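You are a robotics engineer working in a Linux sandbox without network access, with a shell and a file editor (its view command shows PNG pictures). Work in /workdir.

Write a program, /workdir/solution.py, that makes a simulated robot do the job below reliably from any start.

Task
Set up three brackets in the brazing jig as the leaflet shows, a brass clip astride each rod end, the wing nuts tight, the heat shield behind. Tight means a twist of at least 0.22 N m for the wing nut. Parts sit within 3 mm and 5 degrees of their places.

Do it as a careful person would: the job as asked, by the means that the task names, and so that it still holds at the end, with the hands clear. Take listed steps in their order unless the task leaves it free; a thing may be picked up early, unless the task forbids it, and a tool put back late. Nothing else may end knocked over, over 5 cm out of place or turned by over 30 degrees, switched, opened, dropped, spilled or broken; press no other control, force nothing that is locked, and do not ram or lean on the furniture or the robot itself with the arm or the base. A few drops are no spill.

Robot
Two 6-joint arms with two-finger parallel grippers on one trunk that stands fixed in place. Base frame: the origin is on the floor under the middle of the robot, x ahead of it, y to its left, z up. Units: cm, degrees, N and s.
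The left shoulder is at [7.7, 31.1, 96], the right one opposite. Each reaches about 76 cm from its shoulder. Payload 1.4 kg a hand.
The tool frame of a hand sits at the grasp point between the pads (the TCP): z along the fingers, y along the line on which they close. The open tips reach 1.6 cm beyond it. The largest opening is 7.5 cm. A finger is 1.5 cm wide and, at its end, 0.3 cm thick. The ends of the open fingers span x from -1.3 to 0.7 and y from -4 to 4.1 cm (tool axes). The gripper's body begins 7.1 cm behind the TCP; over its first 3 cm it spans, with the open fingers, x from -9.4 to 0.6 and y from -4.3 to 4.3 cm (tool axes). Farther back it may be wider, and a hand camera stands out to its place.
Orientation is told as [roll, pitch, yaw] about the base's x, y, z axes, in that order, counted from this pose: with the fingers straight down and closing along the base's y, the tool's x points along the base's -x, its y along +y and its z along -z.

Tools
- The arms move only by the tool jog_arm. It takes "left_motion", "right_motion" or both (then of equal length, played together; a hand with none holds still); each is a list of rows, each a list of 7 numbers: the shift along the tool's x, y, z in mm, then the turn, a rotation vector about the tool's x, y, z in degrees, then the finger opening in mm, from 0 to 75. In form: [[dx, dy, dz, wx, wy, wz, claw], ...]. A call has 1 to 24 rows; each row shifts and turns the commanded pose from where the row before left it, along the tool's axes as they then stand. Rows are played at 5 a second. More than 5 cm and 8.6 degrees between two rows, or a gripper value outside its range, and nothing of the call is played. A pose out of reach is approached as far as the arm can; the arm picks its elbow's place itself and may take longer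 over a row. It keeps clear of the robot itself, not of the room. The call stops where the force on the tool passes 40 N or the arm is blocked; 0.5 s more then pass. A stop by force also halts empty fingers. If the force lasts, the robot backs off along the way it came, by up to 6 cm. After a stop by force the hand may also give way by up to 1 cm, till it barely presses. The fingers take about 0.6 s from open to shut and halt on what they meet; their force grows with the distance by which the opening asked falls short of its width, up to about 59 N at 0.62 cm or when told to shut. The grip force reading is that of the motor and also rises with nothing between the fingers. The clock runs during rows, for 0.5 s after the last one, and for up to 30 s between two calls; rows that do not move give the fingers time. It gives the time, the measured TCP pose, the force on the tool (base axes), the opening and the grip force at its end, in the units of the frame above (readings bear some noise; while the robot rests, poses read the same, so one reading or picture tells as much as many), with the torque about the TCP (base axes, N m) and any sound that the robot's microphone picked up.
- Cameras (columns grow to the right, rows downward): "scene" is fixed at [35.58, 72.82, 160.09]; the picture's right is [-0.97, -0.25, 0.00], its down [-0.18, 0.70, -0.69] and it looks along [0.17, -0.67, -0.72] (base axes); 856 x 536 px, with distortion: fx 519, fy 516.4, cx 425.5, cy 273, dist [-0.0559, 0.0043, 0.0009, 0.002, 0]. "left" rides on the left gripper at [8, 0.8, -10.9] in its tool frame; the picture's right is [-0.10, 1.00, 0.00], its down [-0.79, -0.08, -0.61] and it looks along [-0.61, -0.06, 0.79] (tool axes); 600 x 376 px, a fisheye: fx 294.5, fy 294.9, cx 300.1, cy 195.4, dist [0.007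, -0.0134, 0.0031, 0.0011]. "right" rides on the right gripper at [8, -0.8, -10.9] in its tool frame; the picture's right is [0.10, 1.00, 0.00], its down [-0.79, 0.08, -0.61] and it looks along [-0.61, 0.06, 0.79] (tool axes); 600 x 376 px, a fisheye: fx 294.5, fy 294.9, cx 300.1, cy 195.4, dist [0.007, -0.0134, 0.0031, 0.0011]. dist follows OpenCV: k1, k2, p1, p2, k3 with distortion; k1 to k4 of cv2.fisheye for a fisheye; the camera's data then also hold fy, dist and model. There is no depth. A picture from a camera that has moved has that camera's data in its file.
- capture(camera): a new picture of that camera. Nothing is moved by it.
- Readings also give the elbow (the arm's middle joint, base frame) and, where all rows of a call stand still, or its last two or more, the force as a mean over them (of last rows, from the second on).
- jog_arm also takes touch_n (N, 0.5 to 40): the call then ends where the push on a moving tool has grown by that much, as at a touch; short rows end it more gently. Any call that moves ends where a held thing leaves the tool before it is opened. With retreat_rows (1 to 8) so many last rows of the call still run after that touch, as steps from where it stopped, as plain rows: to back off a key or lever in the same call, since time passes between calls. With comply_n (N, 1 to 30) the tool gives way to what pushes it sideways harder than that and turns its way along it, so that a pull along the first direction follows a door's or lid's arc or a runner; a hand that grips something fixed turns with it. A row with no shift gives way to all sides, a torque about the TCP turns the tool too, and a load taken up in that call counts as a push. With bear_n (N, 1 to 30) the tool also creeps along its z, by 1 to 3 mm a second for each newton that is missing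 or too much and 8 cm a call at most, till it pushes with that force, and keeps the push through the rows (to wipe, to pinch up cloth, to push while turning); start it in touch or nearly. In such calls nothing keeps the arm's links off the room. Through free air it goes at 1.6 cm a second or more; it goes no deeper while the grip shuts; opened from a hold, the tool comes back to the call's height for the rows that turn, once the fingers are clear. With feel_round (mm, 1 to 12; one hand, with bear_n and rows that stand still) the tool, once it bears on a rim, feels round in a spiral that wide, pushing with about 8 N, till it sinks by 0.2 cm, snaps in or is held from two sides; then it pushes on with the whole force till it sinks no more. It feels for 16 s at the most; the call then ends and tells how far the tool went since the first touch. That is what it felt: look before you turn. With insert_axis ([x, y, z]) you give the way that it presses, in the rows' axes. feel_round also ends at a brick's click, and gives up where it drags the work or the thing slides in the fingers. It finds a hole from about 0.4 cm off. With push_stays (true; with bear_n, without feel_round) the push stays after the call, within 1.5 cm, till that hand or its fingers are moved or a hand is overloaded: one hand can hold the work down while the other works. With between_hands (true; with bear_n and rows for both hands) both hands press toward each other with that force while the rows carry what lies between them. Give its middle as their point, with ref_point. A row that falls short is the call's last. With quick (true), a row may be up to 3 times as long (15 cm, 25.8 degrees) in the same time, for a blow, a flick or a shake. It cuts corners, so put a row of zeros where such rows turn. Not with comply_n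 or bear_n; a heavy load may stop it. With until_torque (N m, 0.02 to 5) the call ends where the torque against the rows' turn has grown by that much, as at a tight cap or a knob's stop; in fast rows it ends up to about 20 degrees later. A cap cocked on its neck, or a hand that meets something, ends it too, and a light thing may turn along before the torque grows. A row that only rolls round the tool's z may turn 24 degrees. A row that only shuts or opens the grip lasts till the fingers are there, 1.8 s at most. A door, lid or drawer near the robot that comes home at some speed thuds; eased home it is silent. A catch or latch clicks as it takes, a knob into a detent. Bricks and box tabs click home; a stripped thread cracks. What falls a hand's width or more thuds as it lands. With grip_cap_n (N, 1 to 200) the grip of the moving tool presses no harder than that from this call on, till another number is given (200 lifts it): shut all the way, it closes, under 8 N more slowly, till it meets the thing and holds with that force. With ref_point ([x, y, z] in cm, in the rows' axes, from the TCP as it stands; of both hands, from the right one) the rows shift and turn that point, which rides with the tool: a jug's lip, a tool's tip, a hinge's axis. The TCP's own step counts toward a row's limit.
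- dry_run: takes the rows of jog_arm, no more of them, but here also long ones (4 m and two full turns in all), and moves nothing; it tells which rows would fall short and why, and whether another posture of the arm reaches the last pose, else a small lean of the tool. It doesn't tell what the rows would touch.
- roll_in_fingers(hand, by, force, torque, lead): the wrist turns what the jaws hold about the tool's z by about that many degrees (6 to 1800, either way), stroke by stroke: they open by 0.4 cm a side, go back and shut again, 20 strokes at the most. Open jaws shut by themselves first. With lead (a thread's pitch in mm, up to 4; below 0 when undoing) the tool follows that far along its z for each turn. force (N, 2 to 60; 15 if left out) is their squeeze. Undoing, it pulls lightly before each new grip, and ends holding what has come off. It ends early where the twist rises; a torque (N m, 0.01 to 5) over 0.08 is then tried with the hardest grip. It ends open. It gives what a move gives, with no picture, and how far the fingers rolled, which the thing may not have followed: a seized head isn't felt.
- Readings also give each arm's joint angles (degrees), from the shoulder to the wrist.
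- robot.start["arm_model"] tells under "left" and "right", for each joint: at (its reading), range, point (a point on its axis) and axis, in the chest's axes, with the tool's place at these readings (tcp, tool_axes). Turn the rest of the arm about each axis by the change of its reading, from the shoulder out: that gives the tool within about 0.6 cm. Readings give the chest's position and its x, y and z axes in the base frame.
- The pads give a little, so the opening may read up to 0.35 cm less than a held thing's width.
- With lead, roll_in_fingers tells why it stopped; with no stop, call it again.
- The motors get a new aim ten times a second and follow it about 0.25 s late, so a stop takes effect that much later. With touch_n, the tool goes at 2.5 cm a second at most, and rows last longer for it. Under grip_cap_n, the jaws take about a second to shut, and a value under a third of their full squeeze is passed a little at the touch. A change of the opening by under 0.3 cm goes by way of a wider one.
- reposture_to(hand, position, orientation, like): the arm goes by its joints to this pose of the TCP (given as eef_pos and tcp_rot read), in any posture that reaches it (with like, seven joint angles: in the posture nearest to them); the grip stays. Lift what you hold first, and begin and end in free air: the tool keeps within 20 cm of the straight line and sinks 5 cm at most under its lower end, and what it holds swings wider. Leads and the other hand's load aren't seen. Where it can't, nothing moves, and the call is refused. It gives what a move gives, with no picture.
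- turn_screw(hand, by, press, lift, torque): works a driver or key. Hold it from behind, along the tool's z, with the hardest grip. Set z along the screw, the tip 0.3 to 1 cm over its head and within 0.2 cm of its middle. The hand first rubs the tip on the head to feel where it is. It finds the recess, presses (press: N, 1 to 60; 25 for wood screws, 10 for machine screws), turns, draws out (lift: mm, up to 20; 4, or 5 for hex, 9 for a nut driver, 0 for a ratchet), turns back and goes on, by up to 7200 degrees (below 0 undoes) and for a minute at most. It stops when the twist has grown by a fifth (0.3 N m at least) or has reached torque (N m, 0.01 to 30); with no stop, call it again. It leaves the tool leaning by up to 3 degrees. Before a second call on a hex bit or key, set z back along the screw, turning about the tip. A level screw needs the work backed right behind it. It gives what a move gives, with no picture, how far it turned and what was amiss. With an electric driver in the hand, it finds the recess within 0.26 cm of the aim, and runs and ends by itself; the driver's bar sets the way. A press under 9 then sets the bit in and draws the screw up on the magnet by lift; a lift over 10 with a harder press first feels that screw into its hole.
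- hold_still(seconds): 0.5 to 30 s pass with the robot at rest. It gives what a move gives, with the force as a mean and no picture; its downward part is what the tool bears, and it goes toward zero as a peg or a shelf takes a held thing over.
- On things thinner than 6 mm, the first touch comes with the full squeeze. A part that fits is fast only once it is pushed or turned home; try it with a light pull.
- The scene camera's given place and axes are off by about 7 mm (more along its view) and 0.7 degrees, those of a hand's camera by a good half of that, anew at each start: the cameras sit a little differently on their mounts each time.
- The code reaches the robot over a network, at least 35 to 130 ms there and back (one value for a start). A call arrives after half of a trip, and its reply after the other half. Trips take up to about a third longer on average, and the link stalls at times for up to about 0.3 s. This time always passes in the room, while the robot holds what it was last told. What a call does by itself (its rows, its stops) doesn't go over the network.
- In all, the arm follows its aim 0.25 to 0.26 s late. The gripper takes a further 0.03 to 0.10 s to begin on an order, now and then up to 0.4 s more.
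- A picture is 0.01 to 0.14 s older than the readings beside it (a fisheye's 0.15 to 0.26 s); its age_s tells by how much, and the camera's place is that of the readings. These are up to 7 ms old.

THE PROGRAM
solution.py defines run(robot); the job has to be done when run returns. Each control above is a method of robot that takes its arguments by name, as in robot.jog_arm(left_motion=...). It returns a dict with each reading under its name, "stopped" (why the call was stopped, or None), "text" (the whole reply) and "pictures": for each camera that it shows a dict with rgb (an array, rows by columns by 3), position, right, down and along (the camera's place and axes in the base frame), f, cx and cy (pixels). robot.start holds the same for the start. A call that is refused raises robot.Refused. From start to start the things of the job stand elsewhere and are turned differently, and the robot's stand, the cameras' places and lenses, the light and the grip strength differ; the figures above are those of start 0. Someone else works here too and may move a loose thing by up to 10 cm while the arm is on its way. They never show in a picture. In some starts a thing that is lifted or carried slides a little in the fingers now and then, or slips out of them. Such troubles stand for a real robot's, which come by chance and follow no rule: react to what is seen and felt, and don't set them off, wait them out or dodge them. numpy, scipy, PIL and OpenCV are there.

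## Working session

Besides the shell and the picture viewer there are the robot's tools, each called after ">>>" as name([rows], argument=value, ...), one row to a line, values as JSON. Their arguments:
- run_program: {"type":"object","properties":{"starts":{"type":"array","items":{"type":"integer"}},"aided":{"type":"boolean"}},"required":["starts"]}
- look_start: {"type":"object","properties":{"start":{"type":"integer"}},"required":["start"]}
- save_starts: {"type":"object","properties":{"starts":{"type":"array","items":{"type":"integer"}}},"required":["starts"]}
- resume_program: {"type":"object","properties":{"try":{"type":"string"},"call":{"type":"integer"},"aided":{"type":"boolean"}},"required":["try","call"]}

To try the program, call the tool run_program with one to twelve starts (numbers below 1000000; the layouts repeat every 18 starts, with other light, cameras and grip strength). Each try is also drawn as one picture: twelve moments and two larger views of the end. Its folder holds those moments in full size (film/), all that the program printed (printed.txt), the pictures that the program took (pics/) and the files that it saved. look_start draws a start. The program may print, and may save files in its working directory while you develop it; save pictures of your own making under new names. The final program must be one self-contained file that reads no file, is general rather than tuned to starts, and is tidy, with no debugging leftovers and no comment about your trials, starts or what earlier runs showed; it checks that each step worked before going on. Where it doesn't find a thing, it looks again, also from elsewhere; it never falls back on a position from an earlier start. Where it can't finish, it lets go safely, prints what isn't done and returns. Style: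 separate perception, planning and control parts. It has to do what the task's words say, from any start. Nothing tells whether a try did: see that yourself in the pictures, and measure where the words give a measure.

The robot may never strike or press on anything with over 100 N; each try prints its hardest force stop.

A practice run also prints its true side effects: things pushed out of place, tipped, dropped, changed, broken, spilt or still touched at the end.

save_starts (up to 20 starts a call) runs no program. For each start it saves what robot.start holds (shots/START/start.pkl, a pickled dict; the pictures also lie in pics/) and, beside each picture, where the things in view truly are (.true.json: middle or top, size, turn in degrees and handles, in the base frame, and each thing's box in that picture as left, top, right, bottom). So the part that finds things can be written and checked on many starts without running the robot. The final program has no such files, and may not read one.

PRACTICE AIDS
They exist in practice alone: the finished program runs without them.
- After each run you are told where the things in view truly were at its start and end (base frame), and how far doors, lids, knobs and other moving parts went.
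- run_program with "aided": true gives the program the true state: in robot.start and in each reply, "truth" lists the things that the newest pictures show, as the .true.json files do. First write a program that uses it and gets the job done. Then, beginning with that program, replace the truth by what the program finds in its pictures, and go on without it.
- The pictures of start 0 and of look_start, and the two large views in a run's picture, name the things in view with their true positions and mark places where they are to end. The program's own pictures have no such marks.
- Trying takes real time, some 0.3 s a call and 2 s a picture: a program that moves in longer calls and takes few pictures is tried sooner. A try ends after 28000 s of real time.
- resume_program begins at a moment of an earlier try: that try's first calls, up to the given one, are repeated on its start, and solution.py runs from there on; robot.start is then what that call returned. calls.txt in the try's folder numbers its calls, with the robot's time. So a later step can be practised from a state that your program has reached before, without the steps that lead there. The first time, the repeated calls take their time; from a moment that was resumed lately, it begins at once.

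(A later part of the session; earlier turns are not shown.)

```bash
cd /workdir; cat src/e_world.py
```

```text
# =============================================================================
# Perception: the things on the table
# =============================================================================

class Terrain:
    """The height of the highest body over each spot of the table."""

    CELL = 0.1
    FIRST, COUNT = np.array([100, -800]), np.array([900, 1600])

    def __init__(self, bodies, below=None):
        self.heights = np.full(self.COUNT, TABLE, np.float32) if below is None else below.heights.copy()
        for shape, where in bodies:
            for cells, _, top in shape.columns(where, self.CELL):
                index = self.index(cells)
                self.heights[index] = np.maximum(self.heights[index], top)
        self._widened = {0: self.heights}

    def index(self, cells):
        return tuple(np.moveaxis(np.clip(cells - self.FIRST, 0, self.COUNT - 1), -1, 0))

    def at(self, points, margin=0.0):
        """The greatest height within a margin of each point."""
        cells = round(margin / self.CELL)
        if cells not in self._widened:
            disc = cv2.getStructuringElement(cv2.MORPH_ELLIPSE if cells < 6 else cv2.MORPH_RECT, (2 * cells + 1,) * 2)
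            self._widened[cells] = cv2.dilate(self.heights, disc)
        return self._widened[cells][self.index(np.rint(points[..., :2] / self.CELL).astype(int))]

    def rest(self, shape, where):
        """The pose in which a body comes to lie when it is let down from a pose."""
        for _ in range(3):
            points, middle = shape.underside(where, 0.1 if shape.radius < 4 else 0.2), carry(where, shape.middle)
            arms = np.c_[np.ones(len(points)), points[:, :2] - middle[:2]]
            lift, along_x, along_y = linprog((1, 0, 0), -arms, points[:, 2] - self.at(points),
                                             bounds=[(None, None), (-0.2, 0.2), (-0.2, 0.2)]).x
            lean = step_pose(np.r_[0, 0, 0, np.degrees([along_y, -along_x, 0])])[:3, :3]
            where = shifted(turned(where, lean, middle), lift * Z)
            if math.hypot(along_x, along_y) < 0.02:
                break
        return where


def reddish(colours):
    red, green, blue = np.moveaxis(colours, -1, 0)
    return (red > 1.9 * green) & (red > 1.9 * blue) & (red > 30)


def alike(kind, a, b, shift, turn):
    """Whether two poses of a part differ by less than a shift and a turn."""
    near = np.linalg.norm(carry(a, SHAPES[kind].middle) - carry(b, SHAPES[kind].middle)) < shift
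    return near and any(angle_between(a @ flat_pose(0, 0, 0, yaw), b) < turn for yaw in range(0, 360, KINDS[kind][1]))


def lying_spread(where, shift, turn):
    """Covariance, in its own axes, of a part that may be shifted and turned on what it lies on."""
    to_own = adjoint(pose(turn=where[:3, :3].T))
    return to_own @ spread_of((shift, shift, 0.08), (1.5, 1.5, turn)) @ to_own.T


class View:
    """A picture and the hand whose camera took it."""

    def __init__(self, data, hand):
        self.picture, self.camera, self.hand = Picture(data), hand.camera, hand

    def hand_bodies(self):
        return hand_bodies(self.hand.tool.pose, self.hand.opening)

    def pixels(self, points):
        """Where points of the base frame show, and whether they are in the picture."""
        ahead = carry(inverse(self.camera.pose), points)
        pixels = self.picture.pixels(ahead)
        return pixels, self.picture.covers(pixels) & (ahead[..., 2] > 1)

    def range_to(self, point):
        return float(np.linalg.norm(self.camera.pose[:3, 3] - point))


class World:
    """Everything that has been found, kept up to date from pictures."""

    def __init__(self, start):
        self.belief = Belief()
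        self.floor = Frame(self.belief, None, np.eye(4), spread_of(0, 0))
        self.hands = {side: Hand(self.belief, self.floor, side, start) for side in SHOULDERS}
        self.things = []

    def all(self, *kinds):
        return [thing for thing in self.things if thing.kind in kinds]

    @property
    def jig(self):
        return self.all("jig")[0]

    def add(self, kind, where, spread, parent=None):
        parent = parent or self.floor
        self.things.append(Thing(self.belief, parent, kind, inverse(parent.pose) @ where, spread))
        return self.things[-1]

    def terrain(self, without=()):
        lying = [thing for thing in self.things if thing not in without and not self.is_held(thing)]
        return Terrain([thing.body for thing in lying])

    def is_held(self, thing):
        return any(thing.parent is hand.tool for hand in self.hands.values())

    def take_hold(self, hand, thing, square=None):
        """The fingers have closed on a part; square is the tool's pose on it if both pads lie flat."""
        tool = hand.tool
        thing.seat = None
        thing.attach(tool)
        thing.loosen(spread_of((0.04, 0.4, 0.04), (6.0, 0.7, 6.0)), tool.pose)
        if square is not None:
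            held = turned(thing.pose, rot(Z, yaw_of(tool.pose @ inverse(thing.pose @ square))), thing.centre)
            thing.local = inverse(tool.pose) @ held
            thing.pin(tool.pose @ inverse(square), spread_of((5.0, 0.02, 5.0), (0.3, 30.0, 0.3)), tool, tool.pose)

    def let_go(self, thing, parent):
        thing.attach(parent)
        thing.loosen(spread_of(0.08, 1.0), pose(thing.centre))

    # ---- following what is known ----

    def screens(self, view, centre, radius, without=()):
        """The bodies that may hide something in a ball from a camera."""
        eye = view.camera.pose[:3, 3]
        ray, found = unit(centre - eye), view.hand_bodies()
        for thing in self.things:
            offset = thing.centre - eye
            along = np.clip(offset @ ray, 0, view.range_to(centre))
            if thing not in without and np.linalg.norm(offset - along * ray) < radius + thing.shape.radius:
                found.append(thing.body)
        return found

    def fit(self, view, where, bodies, spread, without=(), guesses=3):
        """Fit bodies that belong to a pose, given the covariance of that pose against the camera."""
        shape, first = bodies[0]
        screens = self.screens(view, carry(first, shape.middle), shape.radius, without)
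        back = inverse(where)
        return best_fit(view.picture, back @ view.camera.pose, [(s, back @ w) for s, w in bodies],
                        [(s, back @ w) for s, w in screens], spread, guesses)

    def take_fit(self, view, frame, where, fit):
        seen = inverse(view.camera.pose) @ where @ fit.motion @ fit.anchor
        self.belief.learn(frame, fit.anchor, view.camera, seen, fit.information, fit.pull)

    def follow(self, view, thing, enough=0.45):
        """Correct the belief by where a view shows a thing. Gives the fit, or None if it is out of view."""
        group = [thing] + [other for other in self.things if other.seat is not None and other.parent is thing]
        fit = self.fit(view, thing.pose, [member.body for member in group], thing.spread(view.camera), group, 5)
        if fit is not None and fit.merit > enough:
            self.take_fit(view, thing, thing.pose, fit)
        return fit

    def follow_fingers(self, view):
        """Correct the camera's place on the hand by where it sees the fingers."""
        tool = view.hand.tool
        held = [(thing.shape, thing.local) for thing in self.things if thing.parent is tool]
        *fingers, palm = hand_bodies(np.eye(4), view.hand.opening)
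        fit = best_fit(view.picture, view.camera.local, fingers, held + [palm], tool.spread(view.camera), 5)
        if fit is not None and fit.merit > 0.4:
            self.take_fit(view, tool, tool.pose, fit)
        return fit and fit.merit

    def follow_fixtures(self, view):
        """Correct the belief by the jig and the boards that are near. Tells whether one was seen."""
        fixtures = sorted(self.all("jig", "sheet board", "rod board"), key=lambda thing: view.range_to(thing.centre))
        fixtures = [thing for thing in fixtures if view.range_to(thing.centre) < 55]
        for _ in range(2):
            fits = [fit for fit in (self.follow(view, thing, 0.55) for thing in fixtures) if fit and fit.outline.size > 40]
            if not fits or max(fit.merit for fit in fits) > 0.55:
                return bool(fits)
            view.hand.tool.loosen(8 * Hand.PLAY)
        return False

    def follow_parts(self, view):
        """Correct the loose parts that a view shows, and forget those that are plainly not there."""
        for thing in self.all(*KINDS):
            if thing.seat is None and not self.is_held(thing) and view.range_to(thing.centre) < 40:
                fit = self.follow(view, thing, 0.5)
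                if fit is not None and fit.outline.share > 0.7:
                    thing.merits.append(fit.merit)
                    if fit.merit < 0.42:
                        self.things.remove(thing)

    # ---- finding what is not known ----

    def find_fixture(self, view, kind, height, xs, ys, yaws):
        """Find the jig or a board anywhere in a region of the table."""
        def bodies(where):
            return [(SHAPES[kind], where)] + [(SHAPES["shield"], where @ IN_HOLDERS)] * (kind == "sheet board")

        tile, best, found = 12.0, [], []
        shifts = grid((tile / 2, tile / 2, 0), 0.5)
        screens = [thing.body for thing in self.things] + view.hand_bodies()
        for x, y, yaw in itertools.product(np.arange(*xs, tile) + tile / 2, np.arange(*ys, tile) + tile / 2, yaws):
            where = flat_pose(x, y, height, yaw)
            outline = Outline(view.picture, view.camera.pose, bodies(where), screens)
            if outline.size > 30:
                scores = outline.match(shifts, 2.0)
                best.append((scores.max(), shifted(where, shifts[scores.argmax()])))
        for _, where in sorted(best, key=lambda pair: -pair[0])[:6]:
            spread = spread_of((0.5, 0.5, 0.02), (0.05, 0.05, 1.5)) + self.blur_at(view, where)
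            fit = self.fit(view, where, bodies(where), spread)
            if fit is not None and fit.merit > 0.55 and fit.outline.share > 0.4:
                found.append((fit, where))
        if found:
            fit, where = max(found, key=lambda pair: pair[0].merit)
            thing = self.add(kind, where, spread_of((3.0, 3.0, 0.02), (0.05, 0.05, 5.0 if len(yaws) > 1 else 0.3)))
            self.take_fit(view, thing, where, fit)
            if kind == "sheet board":
                self.add("shield", thing.pose @ IN_HOLDERS, spread_of((0.05, 0.5, 0.02), (0.1, 0.5, 0.3)), thing)
        return bool(found)

    def blur_at(self, view, where):
        """How unsure it is where a camera shows a pose of the base frame."""
        back = adjoint(inverse(where))
        return back @ self.floor.spread(view.camera) @ back.T

    def candidates(self, view, kind, terrain, middle, spans, attitudes, raised=0.0):
        """Poses in a region at which a part of a kind matches the picture's edges best."""
        shape, found = SHAPES[kind], []
        tile = min(5.0, 2 * max(spans))
        tiles = grid((*np.maximum(np.array(spans) - tile / 2, 0), 0), tile) + (*middle[:2], 0)
        for spot in tiles:
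            spot[2] = terrain.at(spot) + raised
            cell = view.range_to(spot) / view.picture.focal[0]
            blur = 1.0 if shape.radius < 12 * cell else 2.0
            shifts = grid((tile / 2, tile / 2, 0), max(1.2 * blur * cell, shape.radius / 20))
            tops = spot + shifts
            tops[:, 2] = terrain.at(tops) + raised + min(shape.middle[2], 0.7)
            pixels, shown = view.pixels(tops)
            if kind == "strap":
                shown &= reddish(view.picture.sample(cv2.dilate(view.picture.smooth, None), pixels[None])[0])
            if not shown.any():
                continue
            shifts = shifts[shown]
            for index, attitude in enumerate(attitudes):
                period = KINDS[kind][1] if index == 0 else 360
                for yaw in np.arange(0, period, np.clip(60 / shape.radius, 6, 20)):
                    where = pose(turn=rot(Z, yaw) @ attitude)
                    feet = carry(where, shape.samples[0][::max(1, len(shape.samples[0]) // 40)])
                    where[:3, 3] = spot - (*carry(where, shape.middle)[:2], feet[:, 2].min())
                    outline = Outline(view.picture, view.camera.pose, [(shape, where)])
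                    if outline.size > 4:
                        feet = feet + where[:3, 3] + shifts[:, None] * (1, 1, 0)
                        shifts[:, 2] = (terrain.at(feet) - feet[..., 2]).max(1) + raised
                        scores = outline.match(shifts, blur, 40)
                        found.append((scores.max(), index, shifted(where, shifts[scores.argmax()])))
        return sorted(found, key=lambda row: -row[0])

    def unexplained(self, view, without=()):
        """A view with the edges of the fingers and of all known things wiped out."""
        *fingers, palm = view.hand_bodies()
        bodies = [thing.body for thing in self.things if thing not in without and thing.kind != "pedestal"] + fingers
        rest = copy.copy(view)
        rest.picture = view.picture.without(Outline(view.picture, view.camera.pose, bodies, [palm]).strokes)
        return rest

    def sightings(self, view, kind, middle, spans, attitudes, without=(), tries=10):
        """Fits of parts of a kind in a region that no known thing explains, the best first, with their poses."""
        shape, terrain, rest = SHAPES[kind], self.terrain(without), self.unexplained(view, without)
        found = []
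        for raised in (0.9, 0.0) if kind == "sheet" and len(attitudes) > 1 else (0.9 * (kind == "sheet"),):
            tried = []
            for _, _, where in self.candidates(rest, kind, terrain, middle, spans, attitudes, raised):
                if len(tried) < tries and not any(alike(kind, where, other, 0.3 + 0.1 * shape.radius, 25) for other in tried):
                    tried.append(where)
            for where in tried:
                where = where if raised else terrain.rest(shape, where)
                fit = self.fit(rest, where, [(shape, where)], lying_spread(where, 0.3, 8.0), without, 0)
                if fit is not None and fit.outline.share > 0.6:
                    found.append((fit, where))
        return sorted(found, key=lambda pair: -pair[0].merit)

    def discover(self, view, kind, middle, spans, attitudes):
        """Add the parts of a kind that a view shows in a region."""
        added, terrain = [], self.terrain()
        for fit, where in self.sightings(view, kind, middle, spans, attitudes):
            centre = carry(where @ fit.motion, SHAPES[kind].middle)
            crowded = any(np.linalg.norm(other.centre - centre) < 1.2 * other.shape.radius for other in self.all(kind))
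            if fit.merit > (0.5 if kind == "rod" else 0.55) and not crowded:
                added.append(self.add(kind, where, lying_spread(where, 3.0, 20.0)))
                self.take_fit(view, added[-1], where, fit)
                added[-1].merits.append(fit.merit)
                if kind == "sheet" and terrain.at(centre) < centre[2] - 0.6:
                    self.add("pedestal", added[-1].pose, spread_of(0, 0), self.all("sheet board")[0])
        return added

    def reconsider(self, view, thing):
        """Check from near by whether a loose part lies otherwise than was thought; forget it if it is gone."""
        kind, fit = thing.kind, self.follow(view, thing, 0.5)
        merit = fit.merit if fit else 0.0
        if merit < 0.7 or kind == "clip":
            for other, where in self.sightings(view, kind, thing.centre, (0.5, 0.5), KINDS[kind][2], [thing])[:1]:
                if other.merit > max(merit + 0.03, 0.55):
                    turn = min((flat_pose(0, 0, 0, yaw) for yaw in range(0, 360, KINDS[kind][1])),
                               key=lambda turn: angle_between(where @ turn, thing.pose))
                    thing.local = inverse(thing.parent.pose) @ where
                    thing.loosen(lying_spread(where, 3.0, 20.0), keep=0.0)
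                    self.take_fit(view, thing, where, other)
                    thing.turn_axes(turn)
                    merit = other.merit
        if merit > 0.5:
            return True
        self.things.remove(thing)
        return False
```

```bash
cd /workdir; cat src/f_planning.py src/g_control.py
```

```text
# =============================================================================
# Planning: where the parts belong, how to hold them and which way to go
# =============================================================================

def seats(kind):
    """The places of a kind of part in the jig's frame, the farthest from its board first."""
    if kind == "shield":
        return [flat_pose(FORK_X, 0, 0)]
    spots = {"sheet": [(-6.19, -0.07, 0.77)], "rod": [(-0.11, 0, 0.98)], "strap": [(0, 0, 1.19)], "nut": [(0, 0, 2.57)],
             "clip": [(-5.0, -2.42, 0.98), (-5.0, 2.42, 0.98)]}[kind]
    stations = STATIONS[::-1] if kind in ("sheet", "clip") else STATIONS
    return [flat_pose(x, station + y, z) for station in stations for x, y, z in spots]


def like_poses(kind, where):
    """The poses in which a part sits just as well."""
    step = 10 if kind == "nut" else KINDS[kind][1]
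    return [where @ flat_pose(0, 0, 0, yaw) for yaw in range(0, 360, step)]


# Two opposite faces of a part: their normal, distance, extent along the part and in height, how far
# above the part's bottom the finger tips may end, and what is lost by choosing them.
Pinch = collections.namedtuple("Pinch", "axis width along heights depths cost")
PINCHES = {
    "sheet": [Pinch(X, 4.82, (-3.1, 4.9), (0, 0.2), (-0.45, 0.02), 0)],
    "rod": [Pinch(Y, 5.44, (-5.8, 3.1), (0.25, 0.35), (-0.35, 0.05), 0)],
    "clip": [Pinch(Y, 1.0, (-0.6, 0.6), (0, 0.7), (0.12,), 0), Pinch(X, 1.2, (-0.5, 0.5), (0, 0.82), (0.12,), 1.0)],
    "strap": [Pinch(Y, 6.38, (-1, 1), (0, 1.38), (0.25,), 0),
              Pinch(X, 2.0, (-3.19, 3.19), (0.39, 1.38), (0.25, 0.6), 0.3)],
    "nut": [Pinch(Y, 1.7, (-0.02, 0.02), (0, 1.03), (0.15,), 0), Pinch(X, 3.82, (-0.19, 0.19), (1.19, 1.76), (0.7,), 1.5)],
}
PAD = np.array([(0.58, 0, 1.6), (-0.79, 0, 1.6), (-4.54, 0, -4.3), (0.7, 0, -4.3)])
SPARE = 0.55
Grasp = collections.namedtuple("Grasp", "tool width cost")


def hand_points():
    """Points on a finger, and on the palm and the camera with its stalk."""
    edges = FINGERS[1].samples[0]
    cells = np.round(edges / np.where(edges[:, 2:] > 0.3, 0.28, 0.9)).astype(int)
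    finger = np.r_[FINGERS[1].pieces[0][3], edges[np.unique(cells, axis=0, return_index=True)[1]]]
    palm = np.r_[box(np.linspace(-9.4, 0.9, 6), np.linspace(-4.6, 4.6, 5), (-6.8,)), box((-9.4, 0.9), (-6, 0, 6), (-10, -14))]
    camera = np.array([8.6, 0.0, -11.7]) + grid((1, 1, 1), 1) * (1.1, 1.9, 1.1) @ rot(Y, 38)
    return finger, np.r_[palm, camera, box((2, 4, 6), (0,), (-11.5,))]


FINGER_POINTS, BODY_POINTS = hand_points()


def finger_points(openings):
    """Points on both fingers for one opening or many."""
    points = FINGER_POINTS + np.asarray(openings)[..., None, None] / 2 * Y
    return np.concatenate([points, points * (1, -1, 1)], -2)


def carry_all(tools, points):
    return points @ tools[:, :3, :3].transpose(0, 2, 1) + tools[:, None, :3, 3]


def grasps_of(kind, up=Z):
    """Ways to hold a part that lies with the given direction of its own frame up."""
    shape, found = SHAPES[kind], []
    for pinch, sign in itertools.product(PINCHES[kind], (1, -1)):
        if abs(pinch.axis @ up) > 0.3:
            continue
        upward = unit(up - pinch.axis * (pinch.axis @ up))
        axes = np.array([np.cross(sign * pinch.axis, upward), sign * pinch.axis, upward]).T
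        spans = box(np.linspace(*pinch.along, 2 + round(np.ptp(pinch.along) / 0.08)), (0,), np.linspace(*pinch.heights, 9))
        face = (spans[:, :1] * (X + Y - pinch.axis) + spans[:, 2:] * Z) @ axes
        bottom, middle = (shape.corners @ upward).min(), shape.middle @ axes[:, 0]
        ahead = np.arange(face[:, 0].min() - 0.6, face[:, 0].max() + 0.6, 0.1)
        for tilt, depth in itertools.product(range(-20, 56, 5), pinch.depths):
            pad = PAD @ leaning(0, tilt).T
            lowest = pad[pad[:, 2].argmin()]
            places = box(ahead, (0,), (bottom + depth,)) - lowest
            sides = unit(np.cross(np.roll(pad, -1, 0) - pad, Y))
            sides *= np.sign(((pad.mean(0) - pad) * sides).sum(1))[:, None]
            inset = ((face - places[:, None]) @ sides.T - (pad * sides).sum(1)).min(2)
            cover = np.clip(inset / 0.25, 0, 1) + 1e-9
            centre = cover @ face / cover.sum(1)[:, None]
            width = np.sqrt((cover * ((face - centre[:, None]) ** 2).sum(2)).sum(1) / cover.sum(1))
            firm = np.minimum(width, 0.45) * cover.max(1) + 1e-6
            costs = pinch.cost + (0.15 + 0.07 * np.abs(centre[:, 0] - middle)) / firm + 0.3 * ((tilt - 25) / 30) ** 2
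            bins = np.round((centre[:, 0] - middle) / 1.2)
            for index in (np.where(bins == which, costs, np.inf).argmin() for which in np.unique(bins)):
                if costs[index] < 8:
                    found.append(Grasp(pose(axes @ places[index], axes @ leaning(0, tilt)), pinch.width, costs[index]))
    return found


def opening_for(width):
    return np.minimum(np.asarray(width) + 2 * SPARE, 7.5)


def tool_costs(hand, terrain, tools, widths, openings):
    """How awkward each tool pose is for an arm that comes from above; infinite where it cannot be."""
    room = hand.readings_for(tools)[1]
    costs = np.full(len(tools), np.inf)
    near = np.flatnonzero((room > 2) & (tools[:, 2, 2] < -0.5))
    for rows in np.array_split(near, 1 + len(near) // 2000):
        above = tools[rows].copy()
        above[:, 2, 3] += 2.5
        spare = np.minimum(room[rows], hand.readings_for(above)[1] + 2)
        body = carry_all(tools[rows], BODY_POINTS)
        clear = (body[..., 2] - terrain.at(body, 1.2)).min(1)
        good = (spare > 2) & (clear > 0.4) & (body[..., 0].min(1) > NEAREST)
        rows, spare, clear = rows[good], spare[good], clear[good]
        fingers = carry_all(tools[rows], np.concatenate([finger_points(widths[rows]), finger_points(openings[rows])], 1))
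        tight, loose = ((fingers[..., 2] - terrain.at(fingers, margin)).min(1) for margin in (0.1, 0.4))
        costs[rows] = np.where(tight < 0, np.inf, 2.0 * (loose < 0) + 4.0 * np.maximum(1 - spare / 14, 0) ** 2
                               + np.maximum(1.4 - clear, 0))
    return costs


def slants(kind):
    """Turns (about the upright, then about the hand's way ahead) by which a hand may be off square at a part."""
    if kind != "sheet":
        return [(0, 0)]
    return [(0, 0)] + [(sign * skew, 0) for skew in (10, 20, 30, 38) for sign in (1, -1)]


def slanted(tool, skew, roll):
    pivot = carry(tool, PAD[0])
    return turned(turned(tool, rot(unit(np.cross(tool[:3, 1], Z)), roll), pivot), rot(Z, skew), pivot)


Leg = collections.namedtuple("Leg", "side grasp tool opening goal cost")


class Carrier:
    """Finds how to bring a part to its seat, if need be by way of other spots and the other arm."""

    LEG_COST = 6.0

    def __init__(self, world, thing):
        self.world, self.thing = world, thing
        self.terrain = world.terrain(without=[thing])

    def rests(self):
        """Poses in which the part can be put down meanwhile."""
        world, kind = self.world, self.thing.kind
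        if kind in ("sheet", "rod"):
            taken = [thing.seat for thing in world.all(kind)]
            return [world.jig.pose @ seat for index, seat in enumerate(seats(kind)) if index not in taken]
        low, high = self.thing.shape.corners.min(0) - 0.5, self.thing.shape.corners.max(0) + 0.5
        footprint = box(np.linspace(low[0], high[0], 9), np.linspace(low[1], high[1], 9), (0,))
        spots = [carry(world.jig.pose, box((-1.5, 1.5), (-5.75, 5.75, -15.3, 15.3), (0,)))]
        spots += [carry(board.pose, box((-9, -5, -1, 3), (-8, 0, 8), (0,))) for board in world.all("sheet board", "rod board")]
        poses = [flat_pose(*spot, yaw) for spot in np.concatenate(spots) for yaw in range(0, 360, 20)]
        return [where for where in poses
                if np.abs(self.terrain.at(carry(where, footprint), 0.3) - where[2, 3]).max() < 0.15]

    def costs(self, hand, poses, grasps):
        """For each pose of the part and each grasp, the cost of the hand being there."""
        tools = np.array(poses)[:, None] @ np.array([grasp.tool for grasp in grasps])
        widths = np.tile([grasp.width for grasp in grasps], len(poses))
        return tool_costs(hand, self.terrain, tools.reshape(-1, 4, 4), widths, opening_for(widths)).reshape(len(poses), -1)

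    def pick_costs(self, hand, grasps):
        """For each grasp the cost of taking the part as it lies, with the tool's pose and opening for that."""
        thing, options = self.thing, []
        widths = np.array([grasp.width for grasp in grasps])
        for skew, roll in slants(thing.kind):
            tools = np.array([slanted(thing.pose @ grasp.tool, skew, roll) for grasp in grasps])
            openings = opening_for(widths / math.cos(math.radians(skew)) + abs(math.tan(math.radians(skew))))
            costs = tool_costs(hand, self.terrain, tools, widths, openings) + (skew != 0) + (skew / 15) ** 2
            options.append((costs, tools, openings))
        costs, tools, openings = (np.array(column) for column in zip(*options))
        best = costs.argmin(0), np.arange(len(grasps))
        return costs[best], tools[best], openings[best]

    def plan(self, seat, relays):
        """The first leg of the cheapest way to a seat, or None. A part that is held stays in that grasp."""
        thing, hands = self.thing, self.world.hands
        grasps = grasps_of(thing.kind)
        if tilt_of(thing.pose) > 15:
            grasps = grasps + grasps_of(thing.kind, thing.pose[2, :3])
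        goals = like_poses(thing.kind, seat)
        poses = goals + (self.rests() if relays else [])
        to_go = np.r_[np.zeros(len(goals)), np.full(len(poses) - len(goals), np.inf)]
        own = np.array([grasp.cost for grasp in grasps]) + self.LEG_COST
        there = np.array([self.costs(hand, poses, grasps) for hand in hands.values()])
        for _ in range(2):
            onward = (there + to_go[:, None]).min(1) + own
            to_go = np.minimum(to_go, (there + onward[:, None]).min((0, 2)))
        legs = []
        for (side, hand), costs in zip(hands.items(), there):
            if thing.parent is hand.tool:
                grasp = Grasp(inverse(thing.local), hand.opening, 0.0)
                totals = self.costs(hand, poses, [grasp])[:, 0] + to_go + self.LEG_COST
                legs.append(Leg(side, grasp, hand.tool.pose, hand.opening, poses[totals.argmin()], totals.min()))
            elif not self.world.is_held(thing):
                picks, tools, openings = self.pick_costs(hand, grasps)
                totals = costs + to_go[:, None] + own + picks
                goal, grasp = np.unravel_index(totals.argmin(), totals.shape)
                legs.append(Leg(side, grasps[grasp], tools[grasp], openings[grasp], poses[goal], totals.min()))
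        best = min(legs, key=lambda leg: leg.cost)
        return best if np.isfinite(best.cost) else None

    def best(self, seat):
        """The first leg of a good way to a seat: straight there, unless that is awkward."""
        leg = self.plan(seat, False)
        return leg if leg is not None and leg.cost < 2 * self.LEG_COST else self.plan(seat, True)


def viewpoint(hand, terrain, target, near, turn=0.0, level=0.0):
    """A tool pose, not lower than a level, from which the camera sees a spot steeply and from about some way off."""
    mount, offset = hand.camera.local, target - hand.base.pose[:3, 3]
    tools, costs = [], []
    for swing, tilt, off in itertools.product((0, -20, 20, -40, 40), range(-10, 55, 5), (10, 20)):
        axes = leaning(math.degrees(math.atan2(offset[1], offset[0])) + swing, tilt)
        ray = axes @ mount[:3, :3] @ rot(X, off) @ Z
        for way in near + np.arange(0, 25, 2.0):
            tools.append(pose(target - way * ray - axes @ mount[:3, 3], axes))
            costs.append(way / near / math.sqrt(max(-ray[2], 0.1)) + abs(swing - turn) / 60 - off / 50)
    tools = np.array(tools)
    points = carry_all(tools, np.r_[finger_points(7.5), BODY_POINTS])
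    clear = (points[..., 2] - np.maximum(terrain.at(points, 2.5) + 2.5, level)).min(1) > 0
    good = clear & (hand.readings_for(tools)[1] > 5) & (points[..., 0].min(1) > NEAREST + 3)
    return tools[np.where(good, costs, np.inf).argmin()] if good.any() else None


def raised(hand, joints, level):
    """Joint angles that hold the tool straight above its place at a height, or drawn in if that is too far."""
    tool = hand.tool_at(joints)
    rise = level - tool[2, 3]
    inward = unit((hand.base.pose[:3, 3] - tool[:3, 3]) * (1, 1, 0))
    for draw in (0, 0.15, 0.3, 0.5, 0.8) if rise > 0 else ():
        found, room = hand.readings_for(shifted(tool, rise * (Z + draw * inward)))
        if room > 0:
            return found
    return joints - (0, max(rise, 0) * 1.3, 0, 0, 0, 0)


def route(hand, terrain, start, goal, points):
    """Two poses of the arm between which it can swing from above one place to above another."""
    heights = [hand.tool_at(joints)[2, 3] for joints in (start, goal)]
    for level in np.arange(min(heights), 125, 2.5):
        first, last = (raised(hand, joints, level) for joints in (start, goal))
        count = 2 + round(np.abs(last - first).max() / 3)
        swept = carry_all(np.array([hand.tool_at(joints) for joints in np.linspace(first, last, count)]), points)
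        if (swept[..., 2] - terrain.at(swept, 2.5)).min() > 2.0:
            break
    return first, last


# =============================================================================
# Control: moving an arm by its joints, and looking
# =============================================================================

class Arm:
    """Drives one arm. Its aim is kept as joint angles, since friction makes each joint trail on its own.

    A joint rests short of its aim by its lag, so the aim is led in the sense in which the joint is to move.
    """

    LAG = np.array([0.06, 0.25, 0.12, 0.68, 0.58, 0.65])
    PARKED = np.array([15.0, -25.0, 100.0, 75.0, 0.0, 0.0])
    FAST, BRISK, SLOW, GENTLE = 1.0, 0.5, 0.2, 0.07

    def __init__(self, robot, world, side):
        self.robot, self.world, self.side = robot, world, side
        self.hand = world.hands[side]
        self.aim, self.claw, self.reply = None, 7.5, None
        self.lead = np.zeros(6)
        self.parked = False

    @property
    def readings(self):
        return self.hand.joints.readings

    @property
    def tool(self):
        return self.hand.tool.pose

    @property
    def held(self):
        return next((thing for thing in self.world.things if thing.parent is self.hand.tool), None)

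    def take(self, reply):
        self.reply = reply
        for hand in self.world.hands.values():
            hand.take(reply)

    def reposture(self, joints):
        """Go straight to some joint angles; this also tells what the aim is."""
        tool = tool_pose(joints)
        angles = Rotation.from_matrix(tool[:3, :3] @ DOWN.T).as_euler("xyz", degrees=True)
        self.take(self.robot.reposture_to(hand=self.side, position=(tool[:3, 3] + SHOULDERS[self.side]).tolist(),
                                          orientation=angles.tolist()))
        self.aim = np.array(joints, float)

    def play(self, aims, claw=None, **options):
        """Play one row for each aim. Tells whether all were played."""
        self.claw = self.claw if claw is None else float(np.clip(claw, 0, 7.5))
        self.parked = False
        tools = [tool_pose(aim) for aim in [self.aim, *aims]]
        rows = [[*(pose_step(inverse(a) @ b) * (10, 10, 10, 1, 1, 1)).tolist(), 10 * self.claw]
                for a, b in zip(tools, tools[1:])]
        for first in range(0, len(rows), 24):
            self.take(self.robot.jog_arm(**{self.side + "_motion": rows[first:first + 24]}, **options))
            if self.reply["stopped"]:
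                self.aim = self.readings.copy()
                return False
        self.aim = np.array(aims[-1], float)
        return True

    def glide(self, legs, claw=None):
        """Pass through (readings, speed) legs, easing in and out."""
        aims, last = [self.aim], self.readings
        for goal, speed in legs:
            share = np.clip((goal - last) / 1.0, -1, 1)
            self.lead = share * self.LAG + (1 - np.abs(share)) * self.lead
            tools = [tool_pose(last + (goal - last) * share) for share in np.linspace(0, 1, 7)]
            pace = max(max(distance(a, b) / 4.2, angle_between(a, b) / 7.4) for a, b in zip(tools, tools[1:]))
            count = max(1, math.ceil(6 * pace / speed))
            aims += [last + (goal - last) * k / count + self.lead for k in range(len(aims) > 1, count + 1)]
            last = goal
        ease = 4 if max(speed for _, speed in legs) > self.SLOW else 2
        aims = np.array([aims[0]] * (ease - 1) + aims + [aims[-1]] * (ease - 1))
        return self.play([aims[k:k + ease].mean(0) for k in range(1, len(aims) - ease + 1)], claw)

    def line(self, start, tool, speed):
        """Legs that take the tool straight from where some readings have it to a pose."""
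        first = self.hand.tool_at(start)
        count = math.ceil(max(distance(first, tool) / 4.0, 1))
        return [(self.hand.readings_for(between(first, tool, (k + 1) / count))[0], speed) for k in range(count)]

    def reach(self, tool, speed=SLOW, claw=None):
        return self.glide(self.line(self.readings, tool, speed), claw)

    def rise(self, height, claw=None):
        return self.reach(self.hand.tool_at(raised(self.hand, self.readings, self.tool[2, 3] + height)), claw=claw)

    def creep(self, shift, turn=UPRIGHT, pivot=(0, 0, 0)):
        """Move the aim by a small step, whatever the tool touches."""
        first = self.hand.tool_at(self.aim)
        last = shifted(turned(first, turn, np.array(pivot)), shift)
        count = 1 + math.ceil(max(distance(first, last) / 0.4, angle_between(first, last) / 2.5))
        return self.play([self.hand.readings_for(between(first, last, (k + 1) / count))[0] for k in range(count)])

    def sink(self, miss, entry, tolerance, press=0.8):
        """Go down in steps till miss(), the way that is left to a goal, has no depth; tell whether it got there.

        It goes on below the height entry over the goal only when it is in line to within a tolerance.
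        """
        pressed = 0.0
        for _ in range(14):
            way = miss()
            height, aside = -way[2], np.linalg.norm(way[:2])
            if height < 0.06 or pressed > press:
                break
            room = height - entry
            if room < -0.25:
                drop = min(height + 0.03, 0.9)
            elif aside < tolerance and room < 0.6:
                drop = min(height, max(room, 0) + 0.45)
            else:
                drop = np.clip(room - 0.25, 0.0, 0.8)
            if not self.creep(np.r_[0.6 * way[:2], -drop]):
                return False
            pressed += drop - (height + miss()[2])
            note("sink", -miss(), pressed)
        return -miss()[2] < 0.2

    def travel(self, tool, claw=None):
        """Rise, swing over everything and come down to a pose."""
        hand, goal, held = self.hand, self.hand.readings_for(tool)[0], self.held
        points = np.r_[finger_points(hand.opening), finger_points(claw or hand.opening), BODY_POINTS]
        if held:
            points = np.r_[points, carry(held.local, held.shape.samples[0][::5])]
        first, last = route(hand, self.world.terrain(), self.readings, goal, points)
        legs = self.line(self.readings, hand.tool_at(first), self.BRISK) + [(last, self.FAST)]
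        return self.glide(legs + self.line(last, tool, self.BRISK), claw)

    def park(self):
        """Go up and back, out of the other arm's way."""
        joints = self.PARKED * (1 if self.side == "left" else -1, 1, 1, 1, 1, 1)
        if not self.parked:
            if self.aim is not None:
                self.travel(self.hand.tool_at(joints))
            self.reposture(joints)
        self.parked = True

    def set_claw(self, claw):
        return self.play([self.aim] * 2, claw)

    def view(self):
        """Come to rest and take a picture."""
        self.take(self.robot.hold_still(seconds=0.5))
        return View(self.robot.capture(camera=self.side)["pictures"][self.side], self.hand)
```

```bash
cd /workdir; cat src/h_job.py; cat dev.py rp.py notes.py ed.py mkstate.py t10.py sim0.py
```

```text
# =============================================================================
# Control: finding, taking and placing parts
# =============================================================================

class Trouble(Exception):
    """A step did not work, and the arm is free to try again."""


class Scout:
    """Takes the hand cameras to where they see what is needed."""

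    BOARDS = {"left": "sheet board", "right": "rod board"}
    STOCK = {"left": ("sheet", "clip"), "right": ("rod", "strap", "nut")}

    def __init__(self, world, arms):
        self.world, self.arms = world, arms

    def use(self, side):
        """One arm, with the other one parked."""
        for other, arm in self.arms.items():
            if other != side:
                arm.park()
        return self.arms[side]

    def look(self, arm):
        """A view from where an arm is, with the arm's errors corrected by it."""
        view = arm.view()
        self.world.follow_fingers(view)
        self.world.follow_fixtures(view)
        return view

    def look_at(self, side, spot, near, turn=0.0, level=84.0):
        arm = self.use(side)
        tool = viewpoint(arm.hand, self.world.terrain(), np.array(spot, float), near, turn, level)
        if tool is None:
            return None
        arm.travel(tool, 7.5)
        view = self.look(arm)
        self.world.follow_parts(view)
        return view

    def find_fixture(self, side, kind, spot, height, ys, yaws):
        for turn, ahead, near in ((0, 0, 34), (20, 8, 38), (-20, -6, 30), (0, 4, 42)):
            view = self.look_at(side, spot + ahead * X, near, turn, 93.0)
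            if view and self.world.find_fixture(view, kind, height, (36, 72), ys, yaws):
                return
        raise Trouble(f"the {kind} was not found")

    def survey(self):
        """Find the jig, the boards and what lies on them; this also calibrates both arms."""
        world = self.world
        for arm in self.arms.values():
            arm.park()
        self.find_fixture("left", "jig", np.array([50.0, 0.0, JIG_TOP]), JIG_TOP, (-18, 18), [0])
        for side, sign in (("left", 1), ("right", -1)):
            self.look_at(side, world.jig.centre, 26, 0, 91.0)
            beside = world.jig.pose[:3, 3] + (-5, 34 * sign, BOARD - JIG_TOP)
            self.find_fixture(side, self.BOARDS[side], beside, BOARD, (beside[1] - 12, beside[1] + 12), [-4, 0, 4])
            board = world.all(self.BOARDS[side])[0]
            for ahead in (8, -1, -10):
                view = self.look_at(side, carry(board.pose, ahead * X), 20)
                for kind in self.STOCK[side] if view else ():
                    if self.missing(kind):
                        world.discover(view, kind, carry(board.pose, ahead * X), (9, 12), [UPRIGHT])

    def missing(self, kind):
        return KINDS[kind][0] > sum(thing.seat is not None or np.mean(thing.merits) > 0.58 for thing in self.world.all(kind))

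    def search(self, kind, spots):
        """Look at spots of the table in turn till a part of a kind shows. Gives what was found."""
        for spot, turn in spots:
            side = "left" if spot[1] > self.world.jig.centre[1] else "right"
            view = self.look_at(side, (*spot[:2], BOARD), 22, turn, 86.0)
            for attitudes in ([UPRIGHT], KINDS[kind][2]) if view else ():
                found = self.world.discover(view, kind, spot, (24, 24) if kind == "strap" else (12, 12), attitudes)
                if found:
                    return found
        return []


class Handler:
    """Takes a part and puts it down."""

    HOVER = 2.5
    SQUEEZE = 0.4
    # How far above its seat a part first meets the jig.
    ENTRY = {"sheet": 1.0, "rod": 1.1, "clip": 0.6, "strap": 2.15, "nut": 1.15}

    def __init__(self, world, scout):
        self.world, self.scout = world, scout

    def pick(self, thing, leg):
        world, arm = self.world, self.scout.use(leg.side)
        planned, grasp = thing.pose, inverse(thing.pose) @ leg.tool
        arm.travel(shifted(leg.tool, self.HOVER * Z), leg.opening)
        if not world.reconsider(self.scout.look(arm), thing):
            raise Trouble(f"a {thing.kind} is not where it was seen")
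        if distance(thing.pose @ grasp, planned @ grasp) > 0.8 or angle_between(thing.pose, planned) > 8:
            raise Trouble(f"a {thing.kind} lies otherwise than it seemed")
        arm.reach(shifted(thing.pose @ grasp, 1.1 * Z))
        world.follow(self.scout.look(arm), thing)
        arm.sink(lambda: carry(thing.pose @ grasp, PAD[0]) - carry(arm.tool, PAD[0]), 0.15, 0.15, 0.4)
        arm.set_claw(leg.grasp.width - self.SQUEEZE)
        note("grip", thing.kind, leg.grasp.width, arm.hand.opening, arm.reply[arm.side + "_grip_force"], pose_step(inverse(thing.pose @ grasp) @ arm.tool))
        if arm.hand.opening < leg.grasp.width - self.SQUEEZE + 0.08:
            arm.set_claw(leg.opening)
            arm.rise(self.HOVER)
            raise Trouble(f"the fingers missed a {thing.kind}")
        world.take_hold(arm.hand, thing, leg.grasp.tool if arm.hand.opening < leg.grasp.width + 0.05 else None)
        arm.rise(self.HOVER)
        self.check_hold(arm, thing)
        return arm

    def check_hold(self, arm, thing):
        """Look where a held part is now."""
        view = self.scout.look(arm)
        thing.loosen(spread_of((0.03, 0.01, 0.03), (0.1, 0.7, 0.1)), arm.tool)
        fit = self.world.follow(view, thing)
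        note("held", thing.kind, fit and fit.merit, pose_step(thing.local))
        return fit

    def insert(self, arm, thing, local, entry):
        """Bring a held part down to a pose of the jig's frame. Tells whether it got there."""
        jig = self.world.jig

        def tool_for(height):
            return shifted(jig.pose @ local, height * Z) @ inverse(thing.local)

        def miss():
            return (jig.pose @ local - thing.pose)[:3, 3]

        arm.travel(tool_for(entry + 2.2))
        for _ in range(4):
            self.check_hold(arm, thing)
            arm.reach(tool_for(entry + 0.7))
            self.check_hold(arm, thing)
            note("miss", -miss())
            arm.sink(miss, entry, 0.1)
            self.check_hold(arm, thing)
            note("down", pose_step(inverse(jig.pose @ local) @ thing.pose))
            if -miss()[2] < 0.25:
                return True
            arm.reach(tool_for(entry + 2.0))
        return False

    def place(self, arm, thing, goal):
        """Put a held part down at a pose."""
        world, jig = self.world, self.world.jig
        local = inverse(jig.pose) @ goal
        seated = any(distance(local, seat) < 0.1 for seat in seats(thing.kind))
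        entry = self.ENTRY[thing.kind] if seated else 0.1
        if not self.insert(arm, thing, local, entry):
            raise SystemError
        arm.set_claw(opening_for(arm.hand.opening + 0.1))
        world.let_go(thing, jig)
        arm.rise(self.HOVER)
        fit = world.follow(self.scout.look(arm), thing)
        note("left", fit and fit.merit, pose_step(inverse(jig.pose @ local) @ thing.pose))


class Job:
    """The steps of the leaflet."""

    def __init__(self, robot):
        self.world = World(robot.start)
        self.arms = {side: Arm(robot, self.world, side) for side in SHOULDERS}
        self.scout = Scout(self.world, self.arms)
        self.handler = Handler(self.world, self.scout)

    def loose(self, kind):
        return [thing for thing in self.world.all(kind) if thing.seat is None]

    def sits(self, thing, seat):
        return any(alike(thing.kind, thing.pose, where, 0.22, 4.0) for where in like_poses(thing.kind, seat))

    def table_spots(self, kind):
        jig = self.world.jig.pose[:3, 3]
        spots = [(-12, -46), (-16, -8), (2, -48), (17, -22), (-24, -30), (0, -34)]
        return [(jig + (x, y, 0), 0) for x, y in spots]

    def fill(self, kind, index):
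        """Bring a part to one seat."""
        world, thing = self.world, None
        save(self)
        for _ in range(5):
            seat = world.jig.pose @ seats(kind)[index]
            if thing not in world.things:
                if thing is not None:
                    self.scout.search(kind, [(thing.centre, 0), (thing.centre, 30)])
                if not self.loose(kind):
                    self.scout.search(kind, self.table_spots(kind))
                if not self.loose(kind):
                    raise Trouble(f"no {kind} was found")
            for thing in [thing] if thing in world.things else sorted(self.loose(kind), key=lambda thing: thing.centre[0]):
                leg = Carrier(world, thing).best(seat)
                if leg is not None:
                    break
            else:
                raise Trouble(f"no {kind} is in reach")
            try:
                note("leg", kind, index, leg.side, leg.cost, thing.centre, 180 - tilt_of(leg.tool), leg.grasp.width)
                arm = self.handler.pick(thing, leg)
                onward = Carrier(world, thing).best(world.jig.pose @ seats(kind)[index]) or leg
                self.handler.place(arm, thing, onward.goal)
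                if self.sits(thing, world.jig.pose @ seats(kind)[index]):
                    thing.seat = index
                    return
            except Trouble as trouble:
                note("trouble", str(trouble))
        raise Trouble(f"a {kind} would not sit")
import glob,pickle,sys,time,json
def load(pattern='a-z'):
    g={}
    for f in sorted(glob.glob('/workdir/src/[%s]_*.py'%pattern)): exec(compile(open(f).read(),f,'exec'),g)
    return g
import numpy as np,cv2
np.set_printoptions(precision=2,suppress=True,linewidth=200)
from mont import mont
def draw(pic,outlines,scale=3,crop=None,gain=1.15,measure=0):
    im=np.clip(pic.rgb[...,::-1]*gain,0,255).astype(np.uint8)
    x0,y0,x1,y1=[int(v) for v in crop] if crop is not None else (0,0,im.shape[1],im.shape[0])
    im=cv2.warpAffine(im,np.float32([[scale,0,-x0*scale],[0,scale,-y0*scale]]),(int((x1-x0)*scale),int((y1-y0)*scale)),flags=cv2.INTER_CUBIC)
    for k,o in enumerate(outlines):
        if not len(o.points): continue
        s=o.support()
        for p,w in zip(o.pixels,s):
            q=(p-[x0,y0])*scale
            cv2.circle(im,(int(q[0]*16),int(q[1]*16)),16 if scale>=2 else 10,(0,255,0) if w>.4 else (255,0,255),-1,cv2.LINE_AA,4)
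    return np.rot90(im,2).copy() if pic.fisheye else im
def shot(s):
    return pickle.load(open(f'/workdir/shots/{s}/start.pkl','rb')),json.load(open(glob.glob(f'/workdir/shots/{s}/pics/*scene*.true.json')[0]))['things']

def runlog(run):
    d=glob.glob('/workdir/runs/'+run+'*')[0];L,N=pickle.load(open(d+'/log.pkl','rb'));return d,L,N
def pic_of(d,L,i,cam):
    p=dict(L[i][2]['pictures'][cam]);n=sum(1 for l in L[:i] if cam in (l[2].get('pictures') or {}))
    f=sorted(glob.glob(d+'/pics/*_%s.png'%cam),key=lambda x:int(x.split('/')[-1].split('_')[0]))
    p['rgb']=cv2.imread(f[n])[...,::-1].copy();return p
def start_of(d,L):
    st=dict(L[0][2]);st['pictures']={k:dict(v,rgb=np.zeros((376,600,3),np.uint8)) for k,v in st['pictures'].items()};return st
def scatter(x,y,c=None,title='',xl=None,yl=None,W=300,H=260):
    x,y=np.asarray(x,float),np.asarray(y,float);xl=xl or np.percentile(x,[.5,99.5]);yl=yl or np.percentile(y,[1,99])
    im=np.full((H,W,3),255,np.uint8);P=lambda a,b:(int(15+(a-xl[0])/(xl[1]-xl[0])*(W-30)),int(H-20-(b-yl[0])/(yl[1]-yl[0])*(H-45)))
    cv2.line(im,P(xl[0],0),P(xl[1],0),(190,)*3);cv2.line(im,P(0,yl[0]),P(0,yl[1]),(190,)*3)
    c=np.zeros(len(x)) if c is None else np.asarray(c,float);col=cv2.applyColorMap((np.clip(c,0,1)*255).astype(np.uint8)[None],cv2.COLORMAP_JET)[0]
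    for a,b,k in zip(x,y,col): cv2.circle(im,P(a,b),2,k.tolist(),-1)
    cv2.putText(im,'%s y %.2f..%.2f'%(title,*yl),(3,14),0,.42,(0,0,0));cv2.putText(im,'x %.1f..%.1f'%tuple(xl),(3,H-4),0,.42,(0,0,0));return im
"""rp.py RUN calls(a,b,c) [scale] [crop kind]: replay the run's own solution.py on its log and draw the belief at those captures"""
from dev import *
class Done(BaseException): pass
class Replay:
    class Refused(Exception): pass
    def __init__(s,run,upto):
        s.d,s.L,s.N=runlog(run);s.i=0;s.start=start_of(s.d,s.L);s.upto=upto;s.hook=None
    def __getattr__(s,n):
        def f(**k):
            if s.hook: s.hook(s.i)
            s.i+=1
            if s.i>s.upto or s.i>=len(s.L): raise Done
            name,k0,r=s.L[s.i]
            if name!=n: print('diverged at',s.i,name,n);raise Done
            if r.get('pictures'): r=dict(r,pictures={c:pic_of(s.d,s.L,s.i,c) for c in r['pictures']})
            return r
        return f
def show(v,W,kind=None,size=500,span=None):
    o=[Outline(v.picture,v.camera.pose,[t.body for t in W.things if t.kind!='pedestal']+v.hand_bodies()[:2],v.hand_bodies()[2:])]
    px=v.pixels(carry(v.hand.tool.pose,(0,0,1.6)))[0]+(0,-20);r=span or 130
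    return draw(v.picture,o,size/2/r,(px[0]-r,px[1]-r*.75,px[0]+r,px[1]+r*.75),1.25)
def replay(run,calls,own=True,size=600,span=130,cb=None):
    R=Replay(run,max(calls));g={};src=open(R.d+'/solution.py').read()
    if not own: src=''.join(open(f).read() for f in sorted(glob.glob('/workdir/src/[a-z]_*.py')))+src[src.index('def run_job'):]
    exec(compile(src,'sol','exec'),g);globals().update({k:v for k,v in g.items() if k[:2]!='__'});g['note']=lambda *a:None
    S={};V=g['View'].__init__;Wi=g['World'].__init__
    def vi(s,*a): V(s,*a);S['v']=s
    def wi(s,*a): Wi(s,*a);S['W']=s
    g['View'].__init__=vi;g['World'].__init__=wi;ims=[]
    def hook(i):
        if i in calls:
            im=show(S['v'],S['W'],size=size,span=span);cv2.putText(im,str(i),(5,20),0,.7,(0,255,255),2);ims.append(im)
            if cb: cb(i,S['W'],S['v'],g)
    R.hook=hook
    try: g['main'](R)
    except Done: pass
    return ims,S,g
if __name__=='__main__':
    calls=[int(x) for x in sys.argv[2].split(',')]
    ims,S,g=replay(sys.argv[1],calls,span=int(sys.argv[3]) if len(sys.argv)>3 else 130)
    mont(ims,'v/a.png',2 if len(ims) in(2,4) else 3)
from dev import *
import re
d,L,N=runlog(sys.argv[1]);pat=sys.argv[2] if len(sys.argv)>2 else '.';lo,hi=(map(int,sys.argv[3:5])) if len(sys.argv)>4 else (0,1e9)
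def f(x):
    if isinstance(x,np.ndarray): return '['+' '.join('%.2f'%v for v in x.ravel())+']'
    return '%.2f'%x if isinstance(x,(float,np.floating)) else str(x)
rows=[(i,' '.join(map(f,a))) for i,a in N]+[(i,'STOP '+str(l[2]['stopped'])) for i,l in enumerate(L) if l[2].get('stopped')]
for i,s in sorted(rows,key=lambda r:r[0]):
    if re.search(pat,s) and lo<=i<=hi: print(i,re.sub(r'(?<![0-9])0\.','.',s).replace('-.00','0').replace(' .00',' 0'),end=' | ')
print()
def sub(f,a,b,c=1):
    f='/workdir/'+f if '/' in f or f.endswith('.py') else __import__('glob').glob('/workdir/src/'+f+'_*.py')[0]
    s=open(f).read(); assert a in s,(f,a); open(f,'w').write(s.replace(a,b,c))
def cut(f,a,b,new):
    "replace from the start of a up to (not including) b; b=None: to the end"
    f='/workdir/'+f if '/' in f or f.endswith('.py') else __import__('glob').glob('/workdir/src/'+f+'_*.py')[0]
    s=open(f).read(); i=s.index(a); j=len(s) if b is None else s.index(b,i+1); open(f,'w').write(s[:i]+new+s[j:])
"mkstate.py RUN call,call : replay an old run and store its Job state after those calls"
from rp import *
import os
run=sys.argv[1];calls=[int(x) for x in sys.argv[2].split(',')];R=Replay(run,max(calls));g={};src=open(R.d+'/solution.py').read()
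exec(src[:src.index('import pickle, time')]+open('devlog.py').read(),g);g['note']=lambda *a:None
S={};Ji=g['Job'].__init__
def ji(s,*a): S['J']=s;Ji(s,*a)
g['Job'].__init__=ji;f=R.d+'/states.pkl';out=pickle.load(open(f,'rb')) if os.path.exists(f) else {}
def hook(i):
    if i in calls: out[i]=g['dumps'](S['J'])
R.hook=hook
try: g['main'](R)
except Done: pass
pickle.dump(out,open(f,'wb'));print({k:len(v) for k,v in out.items()})
from dev import *
import rp,io
def state(run,call):
    g=load();exec(open('devlog.py').read(),g);g['note']=lambda *a:None
    return g['restore'](None,run,call),g
if __name__=='__main__':
  for run,kind,idx in (('015_start8','clip',0),('015_start17','clip',2),('015_start17','strap',1)):
    d,L,N=runlog(run);calls=[a[1] for i,a in N if a[0]=='saved'];call={'clip':calls[6+idx],'strap':calls[-1]}[kind]
    J,g=state(run,call);W=J.world;globals().update({k:v for k,v in g.items() if k[0]!='_'})
    print(run,call,[(t.kind,t.seat,pose_step(inverse(seats(t.kind)[t.seat])@t.local)) for t in W.things if t.seat is not None][:7] if kind=='clip' and idx==0 else '')
    for th in J.loose(kind):
        c=Carrier(W,th);G=grasps_of(kind);goals=like_poses(kind,W.jig.pose@seats(kind)[idx])
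        print(' ',th.centre,'%.0f %.0f'%(yaw_of(th.pose),tilt_of(th.pose)),'z0 %.2f'%th.pose[2,3],[(s[0],int(np.isfinite(c.pick_costs(h,G)[0]).sum()),int(np.isfinite(c.costs(h,goals,G)).sum())) for s,h in W.hands.items()])
from dev import *
globals().update(load('a-f'))
JIG=pickle.load(open('jigs.pkl','rb'));JIG[6]=np.array([55,5.5,81.2])
K={'sheet offcut':'sheet','brass clip':'clip','heat shield':'shield','bent rod':'rod','clamp strap':'strap'}
def world(n):
    st,tr=shot(n);W=World(st);S=spread_of(.01,.01)
    W.add('jig',pose(JIG[n]),S)
    sh=[x for x in tr if x['name']=='heat shield'][0];B=flat_pose(*sh['centre'][:2],BOARD,sh['yaw']+90)@pose((-13,0,0));W.add('sheet board',B,S)
    rods=[x for x in tr if x['name']=='bent rod'];R=flat_pose(*rods[1]['centre'][:2],BOARD,rods[1]['yaw']+92)@pose((-7.4,0,0));W.add('rod board',R,S)
    for t in tr:
        k=K.get(t['name'])
        if k in(None,'clip'): continue
        p=flat_pose(*t['centre'][:2],t['foot_top_z'][0],t['yaw']+90)
        if k=='strap' and t['tilt']:
            if t['tilt']==90: p=p@pose((-.69,0,1),rot(Y,90))
            else: p=W.terrain().rest(SHAPES[k],shifted(p,Z))
        W.add(k,p,S)
        if k=='sheet': W.add('pedestal',p,S)
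    for x in(-11,-3.5,4):
        for y in(-4.2,-9): W.add('clip',B@flat_pose(x,y,0,x*.9+7),S)
    for y,a in((7.5,0),(0,20),(-7.5,40)): W.add('nut',R@flat_pose(-12.5,y,0,a+90),S)
    return W
if __name__=='__main__':
  for n in map(int,sys.argv[1:]):
    W=world(n);t0=time.time();out=[]
    for kind in('sheet','rod','clip','strap','nut'):
        txt=kind+':'
        for i,seat in enumerate(seats(kind)):
            seat=W.jig.pose@seat
            free=[t for t in W.all(kind) if t.seat is None]
            if not free: break
            for th in sorted(free,key=lambda t:t.centre[0]):
              s=''
              for k in range(4):
                c=Carrier(W,th);leg=c.plan(seat,False)
                if leg is None or leg.cost>12: leg=c.plan(seat,True)
                if leg is None: s+='X';break
                g=inverse(th.pose)@leg.tool;skew=angle_between(g,leg.grasp.tool)
                s+='%s%.0f'%(leg.side[0],180-tilt_of(leg.tool))+('s%.0f'%skew if skew>1 else '')+('/%.0f'%leg.cost if k==0 else '')
                th.local=leg.goal
                if distance(leg.goal,seat)<.1: th.seat=i;break
              txt+=' '+s
              if th.seat is not None: break
        out.append(txt)
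    print(n,JIG[n][:2],' | '.join(out),'%.0fs'%(time.time()-t0),flush=True)
```

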